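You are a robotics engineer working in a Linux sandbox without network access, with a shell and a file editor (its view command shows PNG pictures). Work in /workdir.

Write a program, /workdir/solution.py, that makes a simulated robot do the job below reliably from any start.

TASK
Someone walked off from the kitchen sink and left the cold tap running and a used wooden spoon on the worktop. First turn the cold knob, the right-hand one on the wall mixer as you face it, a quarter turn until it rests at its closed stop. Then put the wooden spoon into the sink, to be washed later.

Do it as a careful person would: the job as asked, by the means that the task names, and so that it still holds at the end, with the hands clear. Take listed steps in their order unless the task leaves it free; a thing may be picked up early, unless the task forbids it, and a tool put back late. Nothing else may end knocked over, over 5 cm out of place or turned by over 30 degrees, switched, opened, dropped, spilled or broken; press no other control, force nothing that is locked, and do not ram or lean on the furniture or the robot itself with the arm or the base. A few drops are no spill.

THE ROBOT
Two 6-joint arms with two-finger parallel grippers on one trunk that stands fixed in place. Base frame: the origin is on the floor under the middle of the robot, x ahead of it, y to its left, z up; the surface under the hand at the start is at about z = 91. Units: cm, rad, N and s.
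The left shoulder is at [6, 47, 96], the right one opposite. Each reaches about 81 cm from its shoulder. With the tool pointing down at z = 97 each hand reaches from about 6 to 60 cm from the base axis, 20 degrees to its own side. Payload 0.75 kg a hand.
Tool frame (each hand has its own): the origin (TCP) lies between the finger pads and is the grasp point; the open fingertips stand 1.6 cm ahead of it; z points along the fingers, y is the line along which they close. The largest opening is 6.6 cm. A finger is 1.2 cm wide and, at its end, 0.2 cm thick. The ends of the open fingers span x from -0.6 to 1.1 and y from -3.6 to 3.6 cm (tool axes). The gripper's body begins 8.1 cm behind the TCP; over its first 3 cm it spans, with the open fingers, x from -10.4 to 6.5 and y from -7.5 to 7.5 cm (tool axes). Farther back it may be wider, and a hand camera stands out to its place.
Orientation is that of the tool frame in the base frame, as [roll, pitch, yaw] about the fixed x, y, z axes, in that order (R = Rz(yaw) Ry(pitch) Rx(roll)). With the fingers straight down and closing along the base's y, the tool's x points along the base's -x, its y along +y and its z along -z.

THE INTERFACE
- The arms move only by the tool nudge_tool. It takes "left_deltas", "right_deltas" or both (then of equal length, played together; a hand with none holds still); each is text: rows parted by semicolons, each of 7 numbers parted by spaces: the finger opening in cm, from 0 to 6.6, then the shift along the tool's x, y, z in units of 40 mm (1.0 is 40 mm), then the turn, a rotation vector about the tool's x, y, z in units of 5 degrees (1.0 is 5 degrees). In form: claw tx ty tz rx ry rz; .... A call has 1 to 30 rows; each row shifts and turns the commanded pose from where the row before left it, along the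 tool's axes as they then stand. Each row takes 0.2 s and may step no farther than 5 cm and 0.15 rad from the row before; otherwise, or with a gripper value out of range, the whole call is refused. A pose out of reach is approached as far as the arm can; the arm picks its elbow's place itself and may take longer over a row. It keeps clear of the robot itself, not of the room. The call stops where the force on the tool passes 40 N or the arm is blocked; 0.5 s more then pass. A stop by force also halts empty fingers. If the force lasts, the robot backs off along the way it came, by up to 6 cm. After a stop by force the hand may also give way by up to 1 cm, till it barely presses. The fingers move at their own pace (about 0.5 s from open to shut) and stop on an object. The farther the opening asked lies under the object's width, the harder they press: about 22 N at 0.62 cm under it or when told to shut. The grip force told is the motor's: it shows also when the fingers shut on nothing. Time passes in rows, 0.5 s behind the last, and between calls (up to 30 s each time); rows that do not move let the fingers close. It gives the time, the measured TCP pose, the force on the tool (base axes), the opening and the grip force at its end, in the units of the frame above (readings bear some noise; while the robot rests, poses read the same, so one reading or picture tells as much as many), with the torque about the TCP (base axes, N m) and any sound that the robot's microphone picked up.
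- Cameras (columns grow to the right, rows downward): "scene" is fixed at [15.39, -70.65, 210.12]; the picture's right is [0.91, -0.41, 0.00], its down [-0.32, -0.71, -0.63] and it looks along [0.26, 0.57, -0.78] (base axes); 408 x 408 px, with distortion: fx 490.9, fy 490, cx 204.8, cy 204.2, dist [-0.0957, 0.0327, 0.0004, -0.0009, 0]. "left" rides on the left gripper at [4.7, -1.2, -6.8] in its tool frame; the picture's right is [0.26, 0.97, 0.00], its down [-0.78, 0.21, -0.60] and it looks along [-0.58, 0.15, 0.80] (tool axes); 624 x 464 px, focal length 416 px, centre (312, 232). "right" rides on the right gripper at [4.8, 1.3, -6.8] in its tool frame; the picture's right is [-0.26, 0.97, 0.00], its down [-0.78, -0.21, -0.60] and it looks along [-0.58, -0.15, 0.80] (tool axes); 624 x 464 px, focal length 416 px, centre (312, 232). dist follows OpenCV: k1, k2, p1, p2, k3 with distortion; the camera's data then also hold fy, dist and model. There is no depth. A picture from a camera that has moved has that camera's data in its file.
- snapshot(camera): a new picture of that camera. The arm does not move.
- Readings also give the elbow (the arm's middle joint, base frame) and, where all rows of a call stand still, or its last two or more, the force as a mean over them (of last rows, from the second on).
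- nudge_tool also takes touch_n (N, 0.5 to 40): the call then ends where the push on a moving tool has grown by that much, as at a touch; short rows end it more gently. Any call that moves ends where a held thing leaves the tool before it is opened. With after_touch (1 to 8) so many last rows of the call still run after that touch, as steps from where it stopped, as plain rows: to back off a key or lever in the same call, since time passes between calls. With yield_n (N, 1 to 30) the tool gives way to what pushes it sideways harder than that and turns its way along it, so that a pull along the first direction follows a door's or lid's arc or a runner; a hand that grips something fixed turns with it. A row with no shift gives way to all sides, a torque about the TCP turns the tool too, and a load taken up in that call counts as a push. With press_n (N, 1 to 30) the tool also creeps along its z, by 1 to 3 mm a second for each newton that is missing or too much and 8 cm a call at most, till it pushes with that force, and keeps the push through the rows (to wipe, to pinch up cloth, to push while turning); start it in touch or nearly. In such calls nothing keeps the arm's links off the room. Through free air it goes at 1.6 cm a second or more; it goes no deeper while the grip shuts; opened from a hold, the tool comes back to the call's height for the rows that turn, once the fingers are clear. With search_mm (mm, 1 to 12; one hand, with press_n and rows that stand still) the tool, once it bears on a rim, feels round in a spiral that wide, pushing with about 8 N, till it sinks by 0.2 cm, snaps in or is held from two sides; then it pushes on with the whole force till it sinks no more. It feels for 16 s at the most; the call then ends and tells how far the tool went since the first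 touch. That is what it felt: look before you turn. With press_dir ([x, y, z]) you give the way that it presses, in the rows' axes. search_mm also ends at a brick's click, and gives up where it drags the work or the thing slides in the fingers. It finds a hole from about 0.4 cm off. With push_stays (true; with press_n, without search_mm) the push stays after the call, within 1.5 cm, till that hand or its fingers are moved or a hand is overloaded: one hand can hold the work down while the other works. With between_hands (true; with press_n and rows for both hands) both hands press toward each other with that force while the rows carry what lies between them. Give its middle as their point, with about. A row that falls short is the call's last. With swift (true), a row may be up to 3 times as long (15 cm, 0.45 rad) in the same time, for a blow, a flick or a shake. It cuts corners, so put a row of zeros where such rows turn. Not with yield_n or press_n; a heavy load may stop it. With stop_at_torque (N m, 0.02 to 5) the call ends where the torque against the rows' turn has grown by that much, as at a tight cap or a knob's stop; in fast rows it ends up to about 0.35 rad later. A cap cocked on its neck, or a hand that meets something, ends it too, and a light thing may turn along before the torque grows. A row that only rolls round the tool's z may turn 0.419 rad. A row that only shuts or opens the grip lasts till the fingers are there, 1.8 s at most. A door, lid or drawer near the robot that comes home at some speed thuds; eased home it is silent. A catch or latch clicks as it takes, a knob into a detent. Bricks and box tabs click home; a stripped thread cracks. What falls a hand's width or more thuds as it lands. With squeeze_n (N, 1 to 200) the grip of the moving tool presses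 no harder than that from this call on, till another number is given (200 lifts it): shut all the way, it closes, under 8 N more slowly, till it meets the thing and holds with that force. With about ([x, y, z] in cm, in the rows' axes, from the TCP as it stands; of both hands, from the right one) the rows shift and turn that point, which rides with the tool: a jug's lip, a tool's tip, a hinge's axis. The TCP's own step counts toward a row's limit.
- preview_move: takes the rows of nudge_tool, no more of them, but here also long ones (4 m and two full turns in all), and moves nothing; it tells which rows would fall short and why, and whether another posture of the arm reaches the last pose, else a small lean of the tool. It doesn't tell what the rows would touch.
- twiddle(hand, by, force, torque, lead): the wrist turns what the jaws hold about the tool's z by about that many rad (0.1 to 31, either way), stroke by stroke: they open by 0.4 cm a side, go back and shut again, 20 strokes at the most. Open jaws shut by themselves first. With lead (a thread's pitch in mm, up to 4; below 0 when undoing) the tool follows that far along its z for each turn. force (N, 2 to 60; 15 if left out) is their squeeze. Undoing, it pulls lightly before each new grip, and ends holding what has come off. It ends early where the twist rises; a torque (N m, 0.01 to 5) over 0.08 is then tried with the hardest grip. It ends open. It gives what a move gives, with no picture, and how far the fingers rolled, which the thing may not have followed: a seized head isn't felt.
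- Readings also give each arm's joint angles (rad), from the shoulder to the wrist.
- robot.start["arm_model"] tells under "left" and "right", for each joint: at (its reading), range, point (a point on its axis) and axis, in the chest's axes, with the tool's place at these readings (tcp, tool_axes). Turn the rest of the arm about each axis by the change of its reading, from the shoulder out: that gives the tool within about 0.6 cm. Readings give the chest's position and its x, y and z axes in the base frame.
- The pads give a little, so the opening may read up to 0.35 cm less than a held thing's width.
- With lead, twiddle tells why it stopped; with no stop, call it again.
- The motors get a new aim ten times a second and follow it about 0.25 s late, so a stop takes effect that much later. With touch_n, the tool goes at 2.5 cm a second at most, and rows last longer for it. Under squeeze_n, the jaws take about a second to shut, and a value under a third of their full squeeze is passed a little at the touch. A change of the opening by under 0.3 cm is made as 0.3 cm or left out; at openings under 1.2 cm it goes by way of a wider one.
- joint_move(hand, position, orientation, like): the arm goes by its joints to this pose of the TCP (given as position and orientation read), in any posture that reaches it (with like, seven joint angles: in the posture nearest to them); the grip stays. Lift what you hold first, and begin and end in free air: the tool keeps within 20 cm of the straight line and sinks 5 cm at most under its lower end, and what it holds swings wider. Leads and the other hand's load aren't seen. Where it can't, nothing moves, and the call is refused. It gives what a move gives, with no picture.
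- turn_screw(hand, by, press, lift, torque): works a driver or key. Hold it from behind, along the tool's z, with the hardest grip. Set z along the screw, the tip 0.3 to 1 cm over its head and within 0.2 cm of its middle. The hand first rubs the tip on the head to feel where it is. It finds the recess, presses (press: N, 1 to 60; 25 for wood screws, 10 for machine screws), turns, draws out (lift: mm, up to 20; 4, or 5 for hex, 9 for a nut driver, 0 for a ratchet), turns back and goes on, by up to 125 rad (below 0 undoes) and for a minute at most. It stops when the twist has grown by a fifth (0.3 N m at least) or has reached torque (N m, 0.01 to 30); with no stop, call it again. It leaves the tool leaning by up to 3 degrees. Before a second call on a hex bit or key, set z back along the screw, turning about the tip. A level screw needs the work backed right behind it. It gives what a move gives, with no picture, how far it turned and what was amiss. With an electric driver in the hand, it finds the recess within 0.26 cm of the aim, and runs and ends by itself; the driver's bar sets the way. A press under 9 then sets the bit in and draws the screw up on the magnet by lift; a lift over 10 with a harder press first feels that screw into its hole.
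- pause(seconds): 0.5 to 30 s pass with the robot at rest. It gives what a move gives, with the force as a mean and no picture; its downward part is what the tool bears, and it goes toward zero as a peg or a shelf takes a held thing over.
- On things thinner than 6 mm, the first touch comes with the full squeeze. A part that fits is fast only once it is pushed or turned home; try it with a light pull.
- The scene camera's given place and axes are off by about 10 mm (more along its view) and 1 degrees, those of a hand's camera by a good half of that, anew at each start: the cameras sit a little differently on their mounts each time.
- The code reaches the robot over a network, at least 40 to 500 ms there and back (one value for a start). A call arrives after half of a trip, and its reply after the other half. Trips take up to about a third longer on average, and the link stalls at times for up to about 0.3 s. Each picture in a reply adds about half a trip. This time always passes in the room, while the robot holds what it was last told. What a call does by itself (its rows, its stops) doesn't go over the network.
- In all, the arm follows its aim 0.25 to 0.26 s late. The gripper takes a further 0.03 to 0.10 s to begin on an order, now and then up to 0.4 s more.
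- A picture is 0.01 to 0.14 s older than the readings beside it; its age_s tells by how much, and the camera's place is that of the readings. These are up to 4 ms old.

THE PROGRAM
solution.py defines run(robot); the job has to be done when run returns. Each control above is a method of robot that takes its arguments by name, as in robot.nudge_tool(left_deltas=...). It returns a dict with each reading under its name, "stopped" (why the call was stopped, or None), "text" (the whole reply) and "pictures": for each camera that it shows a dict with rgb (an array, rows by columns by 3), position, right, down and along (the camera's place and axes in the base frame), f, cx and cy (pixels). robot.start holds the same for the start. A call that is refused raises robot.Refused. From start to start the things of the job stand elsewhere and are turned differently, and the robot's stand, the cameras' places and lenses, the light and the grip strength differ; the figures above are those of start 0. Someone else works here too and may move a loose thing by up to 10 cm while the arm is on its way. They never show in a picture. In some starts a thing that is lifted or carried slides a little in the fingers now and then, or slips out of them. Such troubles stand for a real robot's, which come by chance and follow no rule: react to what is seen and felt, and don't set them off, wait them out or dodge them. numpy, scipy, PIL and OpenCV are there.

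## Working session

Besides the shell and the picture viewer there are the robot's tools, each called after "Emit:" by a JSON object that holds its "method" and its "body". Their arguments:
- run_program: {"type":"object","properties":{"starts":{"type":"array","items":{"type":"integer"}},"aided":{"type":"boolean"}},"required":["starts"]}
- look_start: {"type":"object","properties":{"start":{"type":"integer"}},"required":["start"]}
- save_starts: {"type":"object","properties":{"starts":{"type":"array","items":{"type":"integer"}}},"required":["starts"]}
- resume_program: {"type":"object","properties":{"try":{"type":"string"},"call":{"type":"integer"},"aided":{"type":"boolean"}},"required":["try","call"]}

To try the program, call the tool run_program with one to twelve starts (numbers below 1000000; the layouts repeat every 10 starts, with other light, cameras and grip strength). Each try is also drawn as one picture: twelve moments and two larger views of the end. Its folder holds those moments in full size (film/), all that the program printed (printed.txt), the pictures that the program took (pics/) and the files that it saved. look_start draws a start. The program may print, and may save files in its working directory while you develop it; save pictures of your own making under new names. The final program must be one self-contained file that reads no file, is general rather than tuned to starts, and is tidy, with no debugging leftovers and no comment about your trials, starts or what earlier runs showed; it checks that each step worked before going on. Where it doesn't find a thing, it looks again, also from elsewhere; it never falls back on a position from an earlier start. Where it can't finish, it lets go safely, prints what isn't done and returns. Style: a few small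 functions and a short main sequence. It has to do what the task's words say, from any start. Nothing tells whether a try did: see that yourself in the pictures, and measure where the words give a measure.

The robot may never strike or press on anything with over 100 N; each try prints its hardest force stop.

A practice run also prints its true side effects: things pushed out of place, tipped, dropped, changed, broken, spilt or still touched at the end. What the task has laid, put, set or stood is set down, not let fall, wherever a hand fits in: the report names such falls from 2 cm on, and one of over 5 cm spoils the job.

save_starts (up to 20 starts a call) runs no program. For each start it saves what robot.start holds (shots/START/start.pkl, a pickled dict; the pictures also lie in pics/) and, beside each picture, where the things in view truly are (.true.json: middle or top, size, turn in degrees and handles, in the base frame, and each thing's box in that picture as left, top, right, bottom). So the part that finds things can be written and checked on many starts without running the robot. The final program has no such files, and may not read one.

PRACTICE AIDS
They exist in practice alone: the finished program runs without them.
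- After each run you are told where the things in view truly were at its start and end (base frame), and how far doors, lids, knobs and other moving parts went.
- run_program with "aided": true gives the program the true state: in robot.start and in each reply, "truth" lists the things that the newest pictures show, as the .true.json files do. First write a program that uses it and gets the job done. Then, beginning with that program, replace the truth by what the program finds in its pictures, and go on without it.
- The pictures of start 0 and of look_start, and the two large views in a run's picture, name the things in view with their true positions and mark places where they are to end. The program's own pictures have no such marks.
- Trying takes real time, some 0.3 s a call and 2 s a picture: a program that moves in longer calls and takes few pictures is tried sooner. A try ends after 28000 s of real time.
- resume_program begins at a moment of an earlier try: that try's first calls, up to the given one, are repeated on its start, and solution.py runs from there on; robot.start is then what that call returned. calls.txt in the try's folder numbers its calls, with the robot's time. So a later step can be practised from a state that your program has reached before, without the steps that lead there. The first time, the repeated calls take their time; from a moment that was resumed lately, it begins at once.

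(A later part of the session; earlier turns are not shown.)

```bash
cd /workdir && grep -n "" runs/041_start74/log.txt | sed -n '58,95p' | cut -c1-200; cat runs/041_start74/printed.txt
```

```text
58:58   SEE see_spoon find_spoon right -> ([27.7, -0.8, 91.8], 270) [0.91, 0.35]
59:59 r t98.4 move<hover<put_spoon_in_sink p[27.79, -4.71, 98.19] e[0.1, -0.9, -0.1] r[0.9, 1.9, 0.1] F[-7.4, -16.0, -3.6] M[-0.4, 0.19, 0.01] q[1.11, 0.44, 1.22, -0.03, 1.51, -0.46] o6.61   
60:60   SEE see_spoon hover right -> ([27.3, 1.6, 91.8], 270) [0.53]
61:61 r t100.0 move<pick_up<put_spoon_in_sink p[27.61, -3.5, 94.59] e[0.3, -0.4, 0.2] r[1.4, 1.1, 0.1] F[2.3, 3.1, 5.8] M[-0.35, 0.29, -0.01] q[1.12, 0.48, 1.27, -0.03, 1.4, -0.44] o4.6   
62:62 r t102.2 touch_down<pick_up<put_spoon_in_si p[27.61, -3.48, 92.8] e[0.3, -0.4, -1.6] r[1.6, 0.9, -0.0] F[4.8, 8.0, 16.8] M[-0.54, 0.69, 0.03] q[1.12, 0.49, 1.31, -0.03, 1.34, -0.44] o4.6   
63:63 r t104.4 touch_down<pick_up<put_spoon_in_si p[27.6, -3.48, 92.8] e[0.3, -0.4, 1.5] r[1.6, 0.9, -0.0] F[3.9, 6.5, 17.5] M[-0.53, 0.72, 0.04] q[1.12, 0.49, 1.31, -0.03, 1.34, -0.44] o4.6   
64:64 r t106.6 touch_down<pick_up<put_spoon_in_si p[27.6, -3.48, 92.8] e[0.3, -0.4, 1.5] r[1.7, 0.8, -0.0] F[3.9, 9.1, 15.4] M[-0.51, 0.56, 0.01] q[1.12, 0.49, 1.31, -0.03, 1.34, -0.44] o4.6   
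65:65 r t107.8 grip<pick_up<put_spoon_in_sink p[27.21, -3.36, 92.77] e[-0.1, -0.3, 1.5] r[1.3, 0.8, -0.4] F[0.7, 6.3, 15.8] M[-0.64, 0.23, 0.07] q[1.13, 0.49, 1.31, -0.03, 1.34, -0.44] o0.95   
66:66 r t108.8 move<carry<put_spoon_in_sink p[27.41, -3.95, 95.15] e[0.2, -0.6, -1.1] r[0.2, 3.0, 0.3] F[0.3, -1.9, -8.2] M[0.44, -0.06, 0.01] q[1.13, 0.49, 1.23, -0.05, 1.47, -0.44] o0.0   
67:67 r t109.9 grip<park<let_go<put_spoon_in_sink p[27.46, -3.93, 95.45] e[0.1, 0.0, 0.3] r[0.2, 0.1, -0.2] F[-1.0, -4.6, -7.3] M[0.45, -0.11, -0.02] q[1.13, 0.49, 1.22, -0.06, 1.48, -0.44] o2.81   
68:68 r t110.9 move<park<let_go<put_spoon_in_sink p[27.41, -3.65, 98.23] e[0.1, 0.2, 0.2] r[0.2, 0.1, -0.2] F[-1.1, -5.0, -7.5] M[0.41, -0.1, 0.0] q[1.14, 0.49, 1.13, -0.06, 1.57, -0.44] o2.81   
69:69 r t112.2 move<park<let_go<put_spoon_in_sink p[25.39, -6.64, 106.05] e[0.0, 0.2, 0.1] r[0.1, 0.2, -0.1] F[1.2, -0.1, -7.4] M[0.34, -0.23, 0.05] q[1.15, 0.36, 1.08, -0.06, 1.76, -0.44] o6.61   
70:70 r t115.6 move<park<let_go<put_spoon_in_sink p[29.75, -47.28, 115.98] e[-0.3, -0.3, 0.2] r[-1.9, -0.7, -0.8] F[-5.0, 1.5, -10.2] M[-0.09, -0.42, -0.09] q[-0.04, -0.35, 1.59, 0.03, 1.9, -0.04] o6.
71:71   SEE see_spoon guesses scene -> ([28.1, -3.2, 91.8], 270) [0.51, 0.94]
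72:72 r t119.6 move<find_spoon<put_spoon_in_sink p[27.78, -19.72, 112.14] e[-0.3, -0.5, 1.3] r[0.8, -1.3, 0.0] F[-7.1, -9.6, -8.1] M[-0.32, 0.29, -0.02] q[0.9, -0.03, 1.4, 0.0, 1.74, -0.68] o6.61   
73:73   SEE see_spoon find_spoon right -> ([27.3, -1.6, 91.8], 270) [0.9, 0.36]
74:74 r t122.2 move<hover<put_spoon_in_sink p[27.17, -4.82, 100.05] e[-0.1, -0.2, 1.8] r[0.8, -1.0, -0.4] F[-6.7, -14.7, -4.2] M[-0.38, 0.32, 0.03] q[1.11, 0.39, 1.24, -0.0, 1.5, -0.47] o6.61   
75:75   SEE see_spoon hover right -> ([27.3, 0.4, 91.8], 270) [0.54]
76:76 r t123.8 move<pick_up<put_spoon_in_sink p[27.24, -3.8, 96.5] e[-0.1, 0.2, 2.1] r[1.3, -1.7, -0.4] F[2.5, 2.1, 6.3] M[-0.37, 0.3, -0.01] q[1.12, 0.42, 1.3, -0.01, 1.38, -0.46] o4.6   
77:77 r t126.0 touch_down<pick_up<put_spoon_in_si p[27.23, -3.72, 94.21] e[-0.1, 0.3, -0.2] r[1.4, -1.8, -0.4] F[2.6, 2.9, 6.0] M[-0.37, 0.3, 0.02] q[1.12, 0.44, 1.35, -0.01, 1.32, -0.46] o4.6   
78:78 r t128.2 touch_down<pick_up<put_spoon_in_si p[27.22, -3.7, 92.81] e[-0.1, 0.3, 0.1] r[1.5, -1.9, -0.5] F[1.4, -0.6, 11.9] M[0.01, 0.34, 0.09] q[1.12, 0.45, 1.38, -0.01, 1.27, -0.46] o4.64   
79:79 r t130.4 touch_down<pick_up<put_spoon_in_si p[27.22, -3.7, 92.82] e[-0.1, 0.3, 1.5] r[1.5, -1.9, -0.5] F[0.8, 0.3, 11.2] M[-0.24, 0.39, 0.04] q[1.12, 0.45, 1.38, -0.01, 1.27, -0.46] o4.6   
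80:80 r t132.7 touch_down<pick_up<put_spoon_in_si p[27.21, -3.7, 92.82] e[-0.1, 0.3, 1.5] r[1.5, -1.9, -0.5] F[0.7, -0.2, 10.7] M[-0.23, 0.4, 0.05] q[1.12, 0.45, 1.38, -0.01, 1.27, -0.46] o4.6   
81:81 r t133.9 grip<pick_up<put_spoon_in_sink p[27.08, -3.68, 92.81] e[-0.2, 0.3, 1.5] r[1.4, -1.8, -0.6] F[3.5, 8.2, 14.1] M[-0.64, 0.31, -0.05] q[1.12, 0.45, 1.38, -0.01, 1.27, -0.46] o0.99   
82:82 r t135.2 move<carry<put_spoon_in_sink p[26.92, -3.8, 95.21] e[-0.2, -0.1, -1.1] r[0.2, 0.7, -0.4] F[0.7, -1.2, -9.0] M[0.45, -0.1, -0.01] q[1.13, 0.43, 1.33, -0.02, 1.35, -0.46] o0.99   
83:83 r t137.4 move<carry<put_spoon_in_sink p[26.79, -3.71, 95.68] e[-0.3, -0.0, -0.6] r[0.3, -0.2, -0.6] F[1.2, 2.0, -5.4] M[0.29, -0.11, 0.01] q[1.13, 0.43, 1.31, -0.02, 1.37, 0.41] o0.99   
84:84 r t139.8 move<carry<put_spoon_in_sink p[48.17, -10.0, 80.02] e[-0.3, 0.6, 1.2] r[-0.7, -1.1, -0.3] F[-16.5, -13.2, 2.6] M[-0.33, 0.25, 0.04] q[0.72, 0.88, 1.04, 0.01, 1.16, -0.0] o0.99   
85:85 r t142.0 touch_down<put_spoon_in_sink p[48.46, -9.7, 78.01] e[0.0, 0.9, -0.8] r[-0.7, -1.9, -0.3] F[2.0, 1.5, 6.6] M[-0.45, 0.38, 0.02] q[0.72, 0.92, 1.04, 0.01, 1.11, -0.0] o0.99   
86:86 r t144.2 touch_down<put_spoon_in_sink p[48.49, -9.68, 77.98] e[0.0, 0.9, 1.5] r[-0.7, -2.0, -0.3] F[-10.6, -7.8, 8.3] M[-0.28, 0.17, 0.01] q[0.72, 0.92, 1.04, 0.01, 1.11, -0.0] o0.99   
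87:87 r t146.5 touch_down<put_spoon_in_sink p[48.54, -9.69, 77.99] e[0.1, 0.9, 1.5] r[-0.7, -2.2, -0.3] F[-1.7, -1.6, 8.5] M[-0.33, 0.23, 0.01] q[0.72, 0.92, 1.04, 0.01, 1.11, -0.0] o0.99   
88:88 r t147.5 grip<park<put_spoon_in_sink p[47.9, -8.96, 77.99] e[-0.5, 1.6, 1.5] r[-1.4, -2.2, -0.6] F[-8.4, -2.0, 9.8] M[-0.07, -0.14, -0.09] q[0.73, 0.92, 1.04, 0.03, 1.11, -0.0] o3.69   
89:89 r t150.3 move<park<put_spoon_in_sink p[47.93, -10.28, 97.67] e[-0.5, 0.4, -0.3] r[-0.9, -0.6, -0.4] F[-10.3, -9.5, -7.1] M[0.33, -0.23, 0.04] q[0.71, 0.77, 0.65, 0.02, 1.67, -0.0] o3.76   
90:90 r t151.7 move<park<put_spoon_in_sink p[45.08, -12.92, 104.77] e[-0.1, 0.5, -1.2] r[-0.7, -0.2, -0.5] F[15.7, 14.3, 4.7] M[0.32, -0.24, 0.01] q[0.71, 0.61, 0.7, 0.01, 1.79, -0.0] o6.57   
91:91 r t154.9 move<park<put_spoon_in_sink p[30.22, -47.41, 114.91] e[0.1, -0.4, -0.9] r[-2.0, -0.8, -0.7] F[11.2, 0.2, 6.7] M[-0.09, -0.44, -0.08] q[-0.04, -0.35, 1.63, 0.04, 1.86, -0.05] o6.57   
92:92 r t157.6 move<find_spoon<put_spoon_in_sink p[37.91, -19.35, 111.13] e[-0.7, -0.3, 0.3] r[-0.9, -1.7, -0.1] F[-11.8, -11.4, -10.8] M[0.31, -0.21, -0.04] q[0.71, 0.23, 1.1, 0.02, 1.78, -0.0] o6.57
93:93   SEE see_spoon find_spoon right -> ([50.7, -7.2, 77.0], 219) [0.44, 0.88]
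94:94 r t161.0 move<put_spoon_in_sink p[30.24, -47.41, 115.04] e[0.2, -0.4, -0.8] r[-1.9, -0.4, -0.7] F[10.7, 1.2, 7.1] M[-0.05, -0.47, -0.05] q[-0.04, -0.34, 1.62, 0.03, 1.87, -0.05] o6.57   
With the spoon: the right fingers are empty.
Done: the tap is closed and the spoon lies in the sink.
```

Emit:
{"method": "run_program", "body": {"starts": [81,82,83,84,85,86,87,88,89,90], "aided": false}}

```text
start 81: the program ran to its end; ended at 155 s after 92 calls; force stops 0; side effects: none; picture: runs/042_start81/film.png
truly, at the start (base frame, cm): cold tap knob middle [73.4, -24.5, 111.6], turned to 90.0 degrees (shut 0.0, open 120.0); wooden spoon middle [48.9, 25.3, 91.8], turned 89.0 degrees; kitchen sink top [52.5, -8.2, 76.2], turned -90.0 degrees; flower mug middle [48.0, 49.3, 95.9], turned -90.0 degrees; empty cherry soda can middle [52.8, -40.0, 97.4], turned -145.0 degrees; lime green mug middle [60.7, -40.0, 95.3], turned 125.0 degrees; yellow lighter middle [38.2, -75.0, 91.6], turned -152.0 degrees; yellow lighter trigger middle [35.0, -75.9, 91.6], slid to -0.0 (shut 0.0, open 0.4); cutlery drawer middle [46.3, 44.4, 77.5], slid to 0.0 (shut 0.0, open 38.0); teal cleaning cloth middle [51.4, -76.0, 92.7], its own corners [[56.3, -78.4, 91.3], [42.8, -84.4, 93.5], [38.3, -79.6, 91.3], [54.7, -63.7, 91.3]], 39% lying open; washing-up liquid bottle middle [70.0, -47.5, 100.0], turned -135.0 degrees; red hand soap bottle pump middle [71.1, -32.1, 104.8], slid to -0.0 (shut 0.0, open 1.3)
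truly, at the end (base frame, cm): cold tap knob middle [73.4, -24.5, 111.6], turned to -0.0 degrees (shut 0.0, open 120.0); wooden spoon middle [52.2, -9.9, 77.0], turned 36.0 degrees; kitchen sink top [52.5, -8.2, 76.2], turned -90.0 degrees; flower mug middle [48.0, 49.3, 95.9], turned -90.0 degrees; empty cherry soda can middle [52.8, -40.0, 97.4], turned -145.0 degrees; lime green mug middle [60.7, -40.0, 95.3], turned 125.0 degrees; yellow lighter middle [38.2, -75.0, 91.6], turned -152.0 degrees; cutlery drawer middle [46.3, 44.4, 77.5], slid to 0.0 (shut 0.0, open 38.0); teal cleaning cloth middle [51.4, -76.0, 92.7], its own corners [[56.3, -78.4, 91.3], [42.8, -84.4, 93.5], [38.3, -79.6, 91.3], [54.7, -63.7, 91.3]], 39% lying open; washing-up liquid bottle middle [70.0, -47.5, 100.0], turned -135.0 degrees; red hand soap bottle pump middle [71.1, -32.1, 104.8], slid to -0.0 (shut 0.0, open 1.3); right kitchen drawer middle [46.1, -64.3, 77.5], slid to 0.0 (shut 0.0, open 38.0)
truly, parts that move: cold tap knob turns from 0 (shut) to 120 (open) degrees: 90 at the start, -0 to 90 on the way, -0 at the end; yellow lighter trigger slides from 0 (shut) to 4 (open) mm: -0 at the start, -0 to -0 on the way, -0 at the end; cutlery drawer slides from 0 (shut) to 380 (open) mm: 0 at the start, 0 to 0 on the way, 0 at the end; red hand soap bottle pump slides from 0 (shut) to 13 (open) mm: -0 at the start, -0 to -0 on the way, -0 at the end; swan neck spout turns from -60 (shut) to 70 (open) degrees: 0 at the start, 0 to 0 on the way, 0 at the end; hot tap knob turns from 0 (shut) to 120 (open) degrees: 0 at the start, 0 to 0 on the way, 0 at the end; white hand soap bottle pump slides from 0 (shut) to 13 (open) mm: -0 at the start, -0 to -0 on the way, -0 at the end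; boiler filling valve turns from 0 (shut) to 90 (open) degrees: 0 at the start, 0 to 0 on the way, 0 at the end
With the spoon: the left fingers are empty.
With the spoon: the left fingers are empty.
Done: the tap is closed and the spoon lies in the sink.

start 82: the program ran to its end; ended at 141 s after 77 calls; force stops 0; side effects: none; picture: runs/042_start82/film.png
truly, at the start (base frame, cm): cold tap knob middle [73.4, -24.5, 111.6], turned to 90.0 degrees (shut 0.0, open 120.0); wooden spoon middle [45.8, 25.3, 91.8], turned -50.0 degrees; kitchen sink top [52.5, -8.2, 76.2], turned -90.0 degrees; flower mug middle [45.9, 57.1, 95.9], turned -90.0 degrees; empty cherry soda can middle [52.8, -40.0, 97.4], turned -145.0 degrees; lime green mug middle [60.7, -40.0, 95.3], turned 125.0 degrees; yellow lighter middle [38.2, -75.0, 91.6], turned -152.0 degrees; washing-up liquid bottle cap middle [70.0, -47.5, 108.0], turned -135.0 degrees; cutlery drawer middle [46.3, 44.4, 77.5], slid to 0.0 (shut 0.0, open 38.0); teal cleaning cloth middle [51.4, -76.0, 92.7], its own corners [[56.3, -78.4, 91.3], [42.8, -84.4, 93.5], [38.3, -79.6, 91.3], [54.7, -63.7, 91.3]], 39% lying open; all-purpose cleaner bottle cap middle [72.9, 52.8, 116.5], turned -88.0 degrees; washing-up liquid bottle middle [70.0, -47.5, 100.0], turned -135.0 degrees; cheese spread lid middle [67.4, 35.0, 94.8], turned -130.0 degrees; red hand soap bottle pump middle [71.1, -32.1, 104.8], slid to -0.0 (shut 0.0, open 1.3); right kitchen drawer middle [46.1, -64.3, 77.5], slid to 0.0 (shut 0.0, open 38.0)
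truly, at the end (base frame, cm): cold tap knob middle [73.4, -24.5, 111.6], turned to -0.0 degrees (shut 0.0, open 120.0); wooden spoon middle [53.6, -8.4, 77.0], turned -140.0 degrees; flower mug middle [45.9, 57.1, 95.9], turned -90.0 degrees; empty cherry soda can middle [52.8, -40.0, 97.4], turned -145.0 degrees; lime green mug middle [60.7, -40.0, 95.3], turned 125.0 degrees; yellow lighter middle [38.2, -75.0, 91.6], turned -152.0 degrees; washing-up liquid bottle cap middle [70.0, -47.5, 108.0], turned -135.0 degrees; cutlery drawer middle [46.3, 44.4, 77.5], slid to 0.0 (shut 0.0, open 38.0); all-purpose cleaner bottle cap middle [72.9, 52.8, 116.5], turned -88.0 degrees; teal cleaning cloth middle [51.4, -76.0, 92.7], its own corners [[56.3, -78.4, 91.3], [42.8, -84.4, 93.5], [38.3, -79.6, 91.3], [54.7, -63.7, 91.3]], 39% lying open; washing-up liquid bottle middle [70.0, -47.5, 100.0], turned -135.0 degrees; cheese spread lid middle [67.4, 35.0, 94.8], turned -130.0 degrees
truly, parts that move: cold tap knob turns from 0 (shut) to 120 (open) degrees: 90 at the start, 0 to 90 on the way, -0 at the end; cutlery drawer slides from 0 (shut) to 380 (open) mm: 0 at the start, 0 to 0 on the way, 0 at the end; red hand soap bottle pump slides from 0 (shut) to 13 (open) mm: -0 at the start, -0 to -0 on the way, -0 at the end; right kitchen drawer slides from 0 (shut) to 380 (open) mm: 0 at the start, 0 to 0 on the way, 0 at the end; swan neck spout turns from -60 (shut) to 70 (open) degrees: 0 at the start, 0 to 0 on the way, 0 at the end; hot tap knob turns from 0 (shut) to 120 (open) degrees: 0 at the start, 0 to 0 on the way, 0 at the end; white hand soap bottle pump slides from 0 (shut) to 13 (open) mm: -0 at the start, -0 to -0 on the way, -0 at the end; boiler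 filling valve turns from 0 (shut) to 90 (open) degrees: 0 at the start, 0 to 0 on the way, 0 at the end
Done: the tap is closed and the spoon lies in the sink.

start 83: the program ran to its end; ended at 245 s after 124 calls; force stops 0; side effects: none; picture: runs/042_start83/film.png
truly, at the start (base frame, cm): cold tap knob middle [73.4, -24.5, 111.6], turned to 90.0 degrees (shut 0.0, open 120.0); wooden spoon middle [46.4, 24.0, 91.8], turned 13.0 degrees; kitchen sink top [52.5, -8.2, 76.2], turned -90.0 degrees; flower mug middle [48.0, 53.7, 95.9], turned -90.0 degrees; empty cherry soda can middle [52.8, -40.0, 97.4], turned -145.0 degrees; lime green mug middle [60.7, -40.0, 95.3], turned 125.0 degrees; yellow lighter middle [38.2, -75.0, 91.6], turned -152.0 degrees; washing-up liquid bottle cap middle [70.0, -47.5, 108.0], turned -135.0 degrees; cutlery drawer middle [46.3, 44.4, 77.5], slid to 0.0 (shut 0.0, open 38.0); teal cleaning cloth middle [51.4, -76.0, 92.7], its own corners [[56.3, -78.4, 91.3], [42.8, -84.4, 93.5], [38.3, -79.6, 91.3], [54.7, -63.7, 91.3]], 39% lying open; washing-up liquid bottle middle [70.0, -47.5, 100.0], turned -135.0 degrees; pressure gauge needle middle [57.4, -65.7, 145.8], turned to -24.0 degrees (shut -125.0, open 125.0); red hand soap bottle pump middle [71.1, -32.1, 104.8], slid to -0.0 (shut 0.0, open 1.3)
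truly, at the end (base frame, cm): cold tap knob middle [73.4, -24.5, 111.6], turned to -0.0 degrees (shut 0.0, open 120.0); wooden spoon middle [53.2, -9.7, 77.0], turned -138.0 degrees; kitchen sink top [52.5, -8.2, 76.2], turned -90.0 degrees; flower mug middle [48.0, 53.7, 95.9], turned -90.0 degrees; empty cherry soda can middle [52.8, -40.0, 97.4], turned -145.0 degrees; lime green mug middle [60.7, -40.0, 95.3], turned 125.0 degrees; yellow lighter middle [38.2, -75.0, 91.6], turned -152.0 degrees; washing-up liquid bottle cap middle [70.0, -47.5, 108.0], turned -135.0 degrees; cutlery drawer middle [46.3, 44.4, 77.5], slid to 0.0 (shut 0.0, open 38.0); teal cleaning cloth middle [51.4, -76.0, 92.7], its own corners [[56.3, -78.4, 91.3], [42.8, -84.4, 93.5], [38.3, -79.6, 91.3], [54.7, -63.7, 91.3]], 39% lying open; washing-up liquid bottle middle [70.0, -47.5, 100.0], turned -135.0 degrees; pressure gauge needle middle [57.4, -65.7, 145.8], turned to -24.0 degrees (shut -125.0, open 125.0)
truly, parts that move: cold tap knob turns from 0 (shut) to 120 (open) degrees: 90 at the start, -0 to 90 on the way, -0 at the end; cutlery drawer slides from 0 (shut) to 380 (open) mm: 0 at the start, 0 to 0 on the way, 0 at the end; pressure gauge needle turns from -125 (shut) to 125 (open) degrees: -24 at the start, -24 to -24 on the way, -24 at the end; red hand soap bottle pump slides from 0 (shut) to 13 (open) mm: -0 at the start, -0 to -0 on the way, -0 at the end; swan neck spout turns from -60 (shut) to 70 (open) degrees: 0 at the start, 0 to 0 on the way, -0 at the end; hot tap knob turns from 0 (shut) to 120 (open) degrees: 0 at the start, 0 to 0 on the way, 0 at the end; white hand soap bottle pump slides from 0 (shut) to 13 (open) mm: -0 at the start, -0 to -0 on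 the way, -0 at the end; boiler filling valve turns from 0 (shut) to 90 (open) degrees: 0 at the start, 0 to 0 on the way, 0 at the end
With the spoon: it is no longer where it was seen.
Done: the tap is closed and the spoon lies in the sink.

start 84: the program ran to its end; ended at 155 s after 88 calls; force stops 0; side effects: wooden spoon was let fall 5 cm into its place; picture: runs/042_start84/film.png
truly, at the start (base frame, cm): cold tap knob middle [73.4, -24.5, 111.6], turned to 90.0 degrees (shut 0.0, open 120.0); wooden spoon middle [43.0, 28.3, 91.8], turned 13.0 degrees; kitchen sink top [52.5, -8.2, 76.2], turned -90.0 degrees; flower mug middle [48.0, 52.9, 95.9], turned -90.0 degrees; empty cherry soda can middle [52.8, -40.0, 97.4], turned -145.0 degrees; lime green mug middle [60.7, -40.0, 95.3], turned 125.0 degrees; yellow lighter middle [38.2, -75.0, 91.6], turned -152.0 degrees; washing-up liquid bottle cap middle [70.0, -47.5, 108.0], turned -135.0 degrees; cutlery drawer middle [46.3, 44.4, 77.5], slid to 0.0 (shut 0.0, open 38.0); teal cleaning cloth middle [51.4, -76.0, 92.7], its own corners [[56.3, -78.4, 91.3], [42.8, -84.4, 93.5], [38.3, -79.6, 91.3], [54.7, -63.7, 91.3]], 39% lying open; washing-up liquid bottle middle [70.0, -47.5, 100.0], turned -135.0 degrees; red hand soap bottle pump middle [71.1, -32.1, 104.8], slid to -0.0 (shut 0.0, open 1.3)
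truly, at the end (base frame, cm): cold tap knob middle [73.4, -24.5, 111.6], turned to -0.0 degrees (shut 0.0, open 120.0); wooden spoon middle [50.9, -10.4, 77.0], turned -135.0 degrees; kitchen sink top [52.5, -8.2, 76.2], turned -90.0 degrees; flower mug middle [48.0, 52.9, 95.9], turned -90.0 degrees; empty cherry soda can middle [52.8, -40.0, 97.4], turned -145.0 degrees; lime green mug middle [60.7, -40.0, 95.3], turned 125.0 degrees; yellow lighter middle [38.2, -75.0, 91.6], turned -152.0 degrees; washing-up liquid bottle cap middle [70.0, -47.5, 108.0], turned -135.0 degrees; cutlery drawer middle [46.3, 44.4, 77.5], slid to 0.0 (shut 0.0, open 38.0); teal cleaning cloth middle [51.4, -76.0, 92.7], its own corners [[56.3, -78.4, 91.3], [42.8, -84.4, 93.5], [38.3, -79.6, 91.3], [54.7, -63.7, 91.3]], 39% lying open; washing-up liquid bottle middle [70.0, -47.5, 100.0], turned -135.0 degrees; all-purpose cleaner bottle cap middle [75.0, 48.6, 116.5], turned -88.0 degrees
truly, parts that move: cold tap knob turns from 0 (shut) to 120 (open) degrees: 90 at the start, 0 to 90 on the way, -0 at the end; cutlery drawer slides from 0 (shut) to 380 (open) mm: 0 at the start, 0 to 0 on the way, 0 at the end; red hand soap bottle pump slides from 0 (shut) to 13 (open) mm: -0 at the start, -0 to -0 on the way, -0 at the end; swan neck spout turns from -60 (shut) to 70 (open) degrees: 0 at the start, 0 to 0 on the way, 0 at the end; hot tap knob turns from 0 (shut) to 120 (open) degrees: 0 at the start, 0 to 0 on the way, 0 at the end; white hand soap bottle pump slides from 0 (shut) to 13 (open) mm: -0 at the start, -0 to -0 on the way, -0 at the end; boiler filling valve turns from 0 (shut) to 90 (open) degrees: 0 at the start, 0 to 0 on the way, 0 at the end; sink cupboard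 door turns from 0 (shut) to 100 (open) degrees: 0 at the start, 0 to 0 on the way, 0 at the end
With the spoon: the right hand feels no surface where it should.
Done: the tap is closed and the spoon lies in the sink.

start 85: the program ran to its end; ended at 157 s after 93 calls; force stops 0; side effects: none; picture: runs/042_start85/film.png
truly, at the start (base frame, cm): cold tap knob middle [73.4, -19.5, 111.6], turned to 90.0 degrees (shut 0.0, open 120.0); wooden spoon middle [50.0, 30.0, 91.8], turned -56.0 degrees; kitchen sink top [52.5, -3.2, 76.2], turned -90.0 degrees; flower mug middle [48.0, 57.2, 95.9], turned -90.0 degrees; empty cherry soda can middle [52.8, -35.0, 97.4], turned -145.0 degrees; yellow lighter middle [38.2, -70.0, 91.6], turned -152.0 degrees; yellow lighter trigger middle [35.0, -70.9, 91.6], slid to -0.0 (shut 0.0, open 0.4); lime green mug middle [60.7, -35.0, 95.3], turned 125.0 degrees; teal cleaning cloth middle [51.4, -71.0, 92.7], its own corners [[56.3, -73.4, 91.3], [42.8, -79.4, 93.5], [38.3, -74.6, 91.3], [54.7, -58.7, 91.3]], 39% lying open; washing-up liquid bottle cap middle [70.0, -42.5, 108.0], turned -135.0 degrees; cutlery drawer middle [46.3, 49.4, 77.5], slid to 0.0 (shut 0.0, open 38.0); washing-up liquid bottle middle [70.0, -42.5, 100.0], turned -135.0 degrees
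truly, at the end (base frame, cm): cold tap knob middle [73.4, -19.5, 111.6], turned to -0.0 degrees (shut 0.0, open 120.0); wooden spoon middle [53.4, -2.5, 77.0], turned -147.0 degrees; kitchen sink top [52.5, -3.2, 76.2], turned -90.0 degrees; flower mug middle [48.0, 57.2, 95.9], turned -90.0 degrees; empty cherry soda can middle [52.8, -35.0, 97.4], turned -145.0 degrees; yellow lighter middle [38.2, -70.0, 91.6], turned -152.0 degrees; yellow lighter trigger middle [35.0, -70.9, 91.6], slid to -0.0 (shut 0.0, open 0.4); lime green mug middle [60.7, -35.0, 95.3], turned 125.0 degrees; teal cleaning cloth middle [51.4, -71.0, 92.7], its own corners [[56.3, -73.4, 91.3], [42.8, -79.4, 93.5], [38.3, -74.6, 91.3], [54.7, -58.7, 91.3]], 39% lying open; washing-up liquid bottle cap middle [70.0, -42.5, 108.0], turned -135.0 degrees; cutlery drawer middle [46.3, 49.4, 77.5], slid to 0.0 (shut 0.0, open 38.0); washing-up liquid bottle middle [70.0, -42.5, 100.0], turned -135.0 degrees
truly, parts that move: cold tap knob turns from 0 (shut) to 120 (open) degrees: 90 at the start, -0 to 90 on the way, -0 at the end; yellow lighter trigger slides from 0 (shut) to 4 (open) mm: -0 at the start, -0 to -0 on the way, -0 at the end; cutlery drawer slides from 0 (shut) to 380 (open) mm: 0 at the start, 0 to 0 on the way, 0 at the end; swan neck spout turns from -60 (shut) to 70 (open) degrees: 0 at the start, 0 to 0 on the way, 0 at the end; red hand soap bottle pump slides from 0 (shut) to 13 (open) mm: -0 at the start, -0 to -0 on the way, -0 at the end; hot tap knob turns from 0 (shut) to 120 (open) degrees: 0 at the start, 0 to 0 on the way, 0 at the end; white hand soap bottle pump slides from 0 (shut) to 13 (open) mm: -0 at the start, -0 to -0 on the way, -0 at the end; boiler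 filling valve turns from 0 (shut) to 90 (open) degrees: 0 at the start, 0 to 0 on the way, 0 at the end
With the spoon: it is no longer where it was seen.
With the spoon: the right hand feels no surface where it should.
Done: the tap is closed and the spoon lies in the sink.

start 86: the program ran to its end; ended at 170 s after 94 calls; force stops 0; side effects: none; picture: runs/042_start86/film.png
truly, at the start (base frame, cm): cold tap knob middle [73.4, -24.5, 111.6], turned to 90.0 degrees (shut 0.0, open 120.0); wooden spoon middle [43.5, 24.0, 91.8], turned -64.0 degrees; kitchen sink top [52.5, -8.2, 76.2], turned -90.0 degrees; flower mug middle [48.0, 47.9, 95.9], turned -90.0 degrees; empty cherry soda can middle [52.8, -40.0, 97.4], turned -145.0 degrees; yellow lighter middle [38.2, -75.0, 91.6], turned -152.0 degrees; lime green mug middle [60.7, -40.0, 95.3], turned 125.0 degrees; yellow lighter trigger middle [35.0, -75.9, 91.6], slid to -0.0 (shut 0.0, open 0.4); washing-up liquid bottle cap middle [70.0, -47.5, 108.0], turned -135.0 degrees; cutlery drawer middle [46.3, 44.4, 77.5], slid to 0.0 (shut 0.0, open 38.0); teal cleaning cloth middle [51.4, -76.0, 92.7], its own corners [[56.3, -78.4, 91.3], [42.8, -84.4, 93.5], [38.3, -79.6, 91.3], [54.7, -63.7, 91.3]], 39% lying open; washing-up liquid bottle middle [70.0, -47.5, 100.0], turned -135.0 degrees; pressure gauge needle middle [57.4, -65.7, 145.8], turned to -24.0 degrees (shut -125.0, open 125.0)
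truly, at the end (base frame, cm): cold tap knob middle [73.4, -24.5, 111.6], turned to -0.0 degrees (shut 0.0, open 120.0); wooden spoon middle [51.5, -9.8, 77.0], turned -138.0 degrees; kitchen sink top [52.5, -8.2, 76.2], turned -90.0 degrees; flower mug middle [48.0, 47.9, 95.9], turned -90.0 degrees; empty cherry soda can middle [52.8, -40.0, 97.4], turned -145.0 degrees; yellow lighter middle [38.2, -75.0, 91.6], turned -152.0 degrees; lime green mug middle [60.7, -40.0, 95.3], turned 125.0 degrees; yellow lighter trigger middle [35.0, -75.9, 91.6], slid to -0.0 (shut 0.0, open 0.4); washing-up liquid bottle cap middle [70.0, -47.5, 108.0], turned -135.0 degrees; cutlery drawer middle [46.3, 44.4, 77.5], slid to 0.0 (shut 0.0, open 38.0); teal cleaning cloth middle [51.4, -76.0, 92.7], its own corners [[56.3, -78.4, 91.3], [42.8, -84.4, 93.5], [38.3, -79.6, 91.3], [54.7, -63.7, 91.3]], 39% lying open; washing-up liquid bottle middle [70.0, -47.5, 100.0], turned -135.0 degrees; pressure gauge needle middle [57.4, -65.7, 145.8], turned to -24.0 degrees (shut -125.0, open 125.0)
truly, parts that move: cold tap knob turns from 0 (shut) to 120 (open) degrees: 90 at the start, 0 to 90 on the way, -0 at the end; yellow lighter trigger slides from 0 (shut) to 4 (open) mm: -0 at the start, -0 to -0 on the way, -0 at the end; cutlery drawer slides from 0 (shut) to 380 (open) mm: 0 at the start, 0 to 0 on the way, 0 at the end; pressure gauge needle turns from -125 (shut) to 125 (open) degrees: -24 at the start, -24 to -24 on the way, -24 at the end; swan neck spout turns from -60 (shut) to 70 (open) degrees: 0 at the start, 0 to 0 on the way, -0 at the end; red hand soap bottle pump slides from 0 (shut) to 13 (open) mm: -0 at the start, -0 to -0 on the way, -0 at the end;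 hot tap knob turns from 0 (shut) to 120 (open) degrees: 0 at the start, 0 to 0 on the way, 0 at the end; white hand soap bottle pump slides from 0 (shut) to 13 (open) mm: -0 at the start, -0 to -0 on the way, -0 at the end
With the spoon: it is no longer where it was seen.
Done: the tap is closed and the spoon lies in the sink.

start 87: the program ran to its end; ended at 131 s after 77 calls; force stops 0; side effects: none; picture: runs/042_start87/film.png
truly, at the start (base frame, cm): cold tap knob middle [73.4, -24.5, 111.6], turned to 90.0 degrees (shut 0.0, open 120.0); wooden spoon middle [47.0, 19.4, 91.8], turned -146.0 degrees; kitchen sink top [52.5, -8.2, 76.2], turned -90.0 degrees; flower mug middle [48.0, 48.8, 95.9], turned -90.0 degrees; empty cherry soda can middle [52.8, -40.0, 97.4], turned -145.0 degrees; lime green mug middle [60.7, -40.0, 95.3], turned 125.0 degrees; yellow lighter middle [38.2, -75.0, 91.6], turned -152.0 degrees; washing-up liquid bottle cap middle [70.0, -47.5, 108.0], turned -135.0 degrees; cutlery drawer middle [46.3, 44.4, 77.5], slid to 0.0 (shut 0.0, open 38.0); teal cleaning cloth middle [51.4, -76.0, 92.7], its own corners [[56.3, -78.4, 91.3], [42.8, -84.4, 93.5], [38.3, -79.6, 91.3], [54.7, -63.7, 91.3]], 39% lying open; washing-up liquid bottle middle [70.0, -47.5, 100.0], turned -135.0 degrees; red hand soap bottle pump middle [71.1, -32.1, 104.8], slid to -0.0 (shut 0.0, open 1.3); right kitchen drawer middle [46.1, -64.3, 77.5], slid to 0.0 (shut 0.0, open 38.0)
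truly, at the end (base frame, cm): cold tap knob middle [73.4, -24.5, 111.6], turned to -0.0 degrees (shut 0.0, open 120.0); wooden spoon middle [50.5, -9.6, 77.0], turned 40.0 degrees; kitchen sink top [52.5, -8.2, 76.2], turned -90.0 degrees; flower mug middle [48.0, 48.8, 95.9], turned -90.0 degrees; empty cherry soda can middle [52.8, -40.0, 97.4], turned -145.0 degrees; yellow lighter middle [38.2, -75.0, 91.6], turned -152.0 degrees; lime green mug middle [60.7, -40.0, 95.3], turned 125.0 degrees; yellow lighter trigger middle [35.0, -75.9, 91.6], slid to -0.0 (shut 0.0, open 0.4); washing-up liquid bottle cap middle [70.0, -47.5, 108.0], turned -135.0 degrees; cutlery drawer middle [46.3, 44.4, 77.5], slid to 0.0 (shut 0.0, open 38.0); teal cleaning cloth middle [51.4, -76.0, 92.7], its own corners [[56.3, -78.4, 91.3], [42.8, -84.4, 93.5], [38.3, -79.6, 91.3], [54.7, -63.7, 91.3]], 39% lying open; washing-up liquid bottle middle [70.0, -47.5, 100.0], turned -135.0 degrees; all-purpose cleaner bottle cap middle [75.0, 44.5, 116.5], turned -88.0 degrees
truly, parts that move: cold tap knob turns from 0 (shut) to 120 (open) degrees: 90 at the start, -0 to 90.1 on the way, -0 at the end; cutlery drawer slides from 0 (shut) to 380 (open) mm: 0 at the start, 0 to 0 on the way, 0 at the end; red hand soap bottle pump slides from 0 (shut) to 13 (open) mm: -0 at the start, -0 to -0 on the way, -0 at the end; right kitchen drawer slides from 0 (shut) to 380 (open) mm: 0 at the start, 0 to 0 on the way, 0 at the end; swan neck spout turns from -60 (shut) to 70 (open) degrees: 0 at the start, 0 to 0 on the way, 0 at the end; hot tap knob turns from 0 (shut) to 120 (open) degrees: 0 at the start, 0 to 0 on the way, 0 at the end; white hand soap bottle pump slides from 0 (shut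) to 13 (open) mm: -0 at the start, -0 to -0 on the way, -0 at the end; boiler filling valve turns from 0 (shut) to 90 (open) degrees: 0 at the start, 0 to 0 on the way, 0 at the end
Done: the tap is closed and the spoon lies in the sink.

start 88: the program ran to its end; ended at 150 s after 90 calls; force stops 0; side effects: none; picture: runs/042_start88/film.png
truly, at the start (base frame, cm): cold tap knob middle [73.4, -24.5, 111.6], turned to 90.0 degrees (shut 0.0, open 120.0); wooden spoon middle [47.9, 27.1, 91.8], turned 97.0 degrees; kitchen sink top [52.5, -8.2, 76.2], turned -90.0 degrees; flower mug middle [48.0, 49.3, 95.9], turned -90.0 degrees; empty cherry soda can middle [52.8, -40.0, 97.4], turned -145.0 degrees; yellow lighter middle [38.2, -75.0, 91.6], turned -152.0 degrees; lime green mug middle [60.7, -40.0, 95.3], turned 125.0 degrees; yellow lighter trigger middle [35.0, -75.9, 91.6], slid to -0.0 (shut 0.0, open 0.4); washing-up liquid bottle cap middle [70.0, -47.5, 108.0], turned -135.0 degrees; cutlery drawer middle [46.3, 44.4, 77.5], slid to 0.0 (shut 0.0, open 38.0); teal cleaning cloth middle [51.4, -76.0, 92.7], its own corners [[56.3, -78.4, 91.3], [42.8, -84.4, 93.5], [38.3, -79.6, 91.3], [54.7, -63.7, 91.3]], 39% lying open; washing-up liquid bottle middle [70.0, -47.5, 100.0], turned -135.0 degrees
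truly, at the end (base frame, cm): cold tap knob middle [73.4, -24.5, 111.6], turned to -0.0 degrees (shut 0.0, open 120.0); wooden spoon middle [50.4, -8.5, 77.0], turned 40.0 degrees; kitchen sink top [52.5, -8.2, 76.2], turned -90.0 degrees; flower mug middle [48.0, 49.3, 95.9], turned -90.0 degrees; empty cherry soda can middle [52.8, -40.0, 97.4], turned -145.0 degrees; yellow lighter middle [38.2, -75.0, 91.6], turned -152.0 degrees; yellow lighter trigger middle [35.0, -75.9, 91.6], slid to -0.0 (shut 0.0, open 0.4); lime green mug middle [60.7, -40.0, 95.3], turned 125.0 degrees; washing-up liquid bottle cap middle [70.0, -47.5, 108.0], turned -135.0 degrees; cutlery drawer middle [46.3, 44.4, 77.5], slid to 0.0 (shut 0.0, open 38.0); teal cleaning cloth middle [51.4, -76.0, 92.7], its own corners [[56.3, -78.4, 91.3], [42.8, -84.4, 93.5], [38.3, -79.6, 91.3], [54.7, -63.7, 91.3]], 39% lying open; washing-up liquid bottle middle [70.0, -47.5, 100.0], turned -135.0 degrees
truly, parts that move: cold tap knob turns from 0 (shut) to 120 (open) degrees: 90 at the start, 0 to 90 on the way, -0 at the end; yellow lighter trigger slides from 0 (shut) to 4 (open) mm: -0 at the start, -0 to -0 on the way, -0 at the end; cutlery drawer slides from 0 (shut) to 380 (open) mm: 0 at the start, 0 to 0 on the way, 0 at the end; swan neck spout turns from -60 (shut) to 70 (open) degrees: 0 at the start, 0 to 0 on the way, 0 at the end; red hand soap bottle pump slides from 0 (shut) to 13 (open) mm: -0 at the start, -0 to -0 on the way, -0 at the end; hot tap knob turns from 0 (shut) to 120 (open) degrees: 0 at the start, 0 to 0 on the way, 0 at the end; white hand soap bottle pump slides from 0 (shut) to 13 (open) mm: -0 at the start, -0 to -0 on the way, -0 at the end
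Done: the tap is closed and the spoon lies in the sink.

start 89: the program ran to its end; ended at 144 s after 77 calls; force stops 0; side effects: none; picture: runs/042_start89/film.png
truly, at the start (base frame, cm): cold tap knob middle [73.4, -29.5, 111.6], turned to 90.0 degrees (shut 0.0, open 120.0); wooden spoon middle [43.7, 23.7, 91.8], turned -95.0 degrees; kitchen sink top [52.5, -13.2, 76.2], turned -90.0 degrees; flower mug middle [48.0, 55.0, 95.9], turned -90.0 degrees; empty cherry soda can middle [52.8, -45.0, 97.4], turned -145.0 degrees; lime green mug middle [60.7, -45.0, 95.3], turned 125.0 degrees; washing-up liquid bottle cap middle [70.0, -52.5, 108.0], turned -135.0 degrees; yellow lighter middle [38.2, -80.0, 91.6], turned -152.0 degrees; cutlery drawer middle [46.3, 39.4, 77.5], slid to 0.0 (shut 0.0, open 38.0); front right ring knob middle [28.5, 80.1, 89.4], turned to 0.0 degrees (shut 0.0, open 160.0); red hand soap bottle pump middle [71.1, -37.1, 104.8], slid to -0.0 (shut 0.0, open 1.3); washing-up liquid bottle middle [70.0, -52.5, 100.0], turned -135.0 degrees
truly, at the end (base frame, cm): cold tap knob middle [73.4, -29.5, 111.6], turned to -0.0 degrees (shut 0.0, open 120.0); wooden spoon middle [52.6, -14.6, 77.0], turned -143.0 degrees; kitchen sink top [52.5, -13.2, 76.2], turned -90.0 degrees; flower mug middle [48.0, 55.0, 95.9], turned -90.0 degrees; empty cherry soda can middle [52.8, -45.0, 97.4], turned -145.0 degrees; lime green mug middle [60.7, -45.0, 95.3], turned 125.0 degrees; washing-up liquid bottle cap middle [70.0, -52.5, 108.0], turned -135.0 degrees; yellow lighter middle [38.2, -80.0, 91.6], turned -152.0 degrees; front right ring knob middle [28.5, 80.1, 89.4], turned to 0.0 degrees (shut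 0.0, open 160.0); cutlery drawer middle [46.3, 39.4, 77.5], slid to 0.0 (shut 0.0, open 38.0); red hand soap bottle pump middle [71.1, -37.1, 104.8], slid to -0.0 (shut 0.0, open 1.3); washing-up liquid bottle middle [70.0, -52.5, 100.0], turned -135.0 degrees
truly, parts that move: cold tap knob turns from 0 (shut) to 120 (open) degrees: 90 at the start, 0 to 90 on the way, -0 at the end; cutlery drawer slides from 0 (shut) to 380 (open) mm: 0 at the start, 0 to 0 on the way, 0 at the end; front right ring knob turns from 0 (shut) to 160 (open) degrees: 0 at the start, 0 to 0 on the way, 0 at the end; red hand soap bottle pump slides from 0 (shut) to 13 (open) mm: -0 at the start, -0 to -0 on the way, -0 at the end; swan neck spout turns from -60 (shut) to 70 (open) degrees: 0 at the start, 0 to 0 on the way, 0 at the end; hot tap knob turns from 0 (shut) to 120 (open) degrees: 0 at the start, 0 to 0 on the way, 0 at the end; white hand soap bottle pump slides from 0 (shut) to 13 (open) mm: -0 at the start, -0 to -0 on the way, -0 at the end; boiler filling valve turns from 0 (shut) to 90 (open) degrees: 0 at the start, 0 to 0 on the way, 0 at the end
Done: the tap is closed and the spoon lies in the sink.

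start 90: the program ran to its end; ended at 160 s after 89 calls; force stops 1, the hardest at 40 N; side effects: none; picture: runs/042_start90/film.png
truly, at the start (base frame, cm): cold tap knob middle [73.4, -19.5, 111.6], turned to 90.0 degrees (shut 0.0, open 120.0); wooden spoon middle [47.8, 27.4, 91.8], turned 100.0 degrees; kitchen sink top [52.5, -3.2, 76.2], turned -90.0 degrees; flower mug middle [48.0, 55.3, 95.9], turned -90.0 degrees; empty cherry soda can middle [52.8, -35.0, 97.4], turned -145.0 degrees; yellow lighter middle [38.2, -70.0, 91.6], turned -152.0 degrees; yellow lighter trigger middle [35.0, -70.9, 91.6], slid to -0.0 (shut 0.0, open 0.4); single door key middle [30.1, -76.2, 91.1], turned -120.0 degrees; lime green mug middle [60.7, -35.0, 95.3], turned 125.0 degrees; teal cleaning cloth middle [51.4, -71.0, 92.7], its own corners [[56.3, -73.4, 91.3], [42.8, -79.4, 93.5], [38.3, -74.6, 91.3], [54.7, -58.7, 91.3]], 39% lying open; washing-up liquid bottle cap middle [70.0, -42.5, 108.0], turned -135.0 degrees; right kitchen drawer middle [46.1, -59.3, 77.5], slid to 0.0 (shut 0.0, open 38.0); washing-up liquid bottle middle [70.0, -42.5, 100.0], turned -135.0 degrees
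truly, at the end (base frame, cm): cold tap knob middle [73.4, -19.5, 111.6], turned to -0.0 degrees (shut 0.0, open 120.0); wooden spoon middle [52.7, -3.0, 77.0], turned 44.0 degrees; kitchen sink top [52.5, -3.2, 76.2], turned -90.0 degrees; empty cherry soda can middle [52.8, -35.0, 97.4], turned -145.0 degrees; yellow lighter middle [38.2, -70.0, 91.6], turned -152.0 degrees; yellow lighter trigger middle [35.0, -70.9, 91.6], slid to -0.0 (shut 0.0, open 0.4); single door key middle [30.1, -76.2, 91.1], turned -120.0 degrees; lime green mug middle [60.7, -35.0, 95.3], turned 125.0 degrees; teal cleaning cloth middle [51.4, -71.0, 92.7], its own corners [[56.3, -73.4, 91.3], [42.8, -79.4, 93.5], [38.3, -74.6, 91.3], [54.7, -58.7, 91.3]], 39% lying open; washing-up liquid bottle cap middle [70.0, -42.5, 108.0], turned -135.0 degrees; right kitchen drawer middle [46.1, -59.3, 77.5], slid to 0.0 (shut 0.0, open 38.0); washing-up liquid bottle middle [70.0, -42.5, 100.0], turned -135.0 degrees
truly, parts that move: cold tap knob turns from 0 (shut) to 120 (open) degrees: 90 at the start, 0 to 90.1 on the way, -0 at the end; yellow lighter trigger slides from 0 (shut) to 4 (open) mm: -0 at the start, -0 to -0 on the way, -0 at the end; right kitchen drawer slides from 0 (shut) to 380 (open) mm: 0 at the start, 0 to 0 on the way, 0 at the end; swan neck spout turns from -60 (shut) to 70 (open) degrees: 0 at the start, 0 to 0 on the way, -0 at the end; red hand soap bottle pump slides from 0 (shut) to 13 (open) mm: -0 at the start, -0 to -0 on the way, -0 at the end; hot tap knob turns from 0 (shut) to 120 (open) degrees: 0 at the start, 0 to 0 on the way, 0 at the end; white hand soap bottle pump slides from 0 (shut) to 13 (open) mm: -0 at the start, -0 to -0 on the way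, -0 at the end; boiler filling valve turns from 0 (shut) to 90 (open) degrees: 0 at the start, 0 to 0 on the way, 0 at the end
Done: the tap is closed and the spoon lies in the sink.
```

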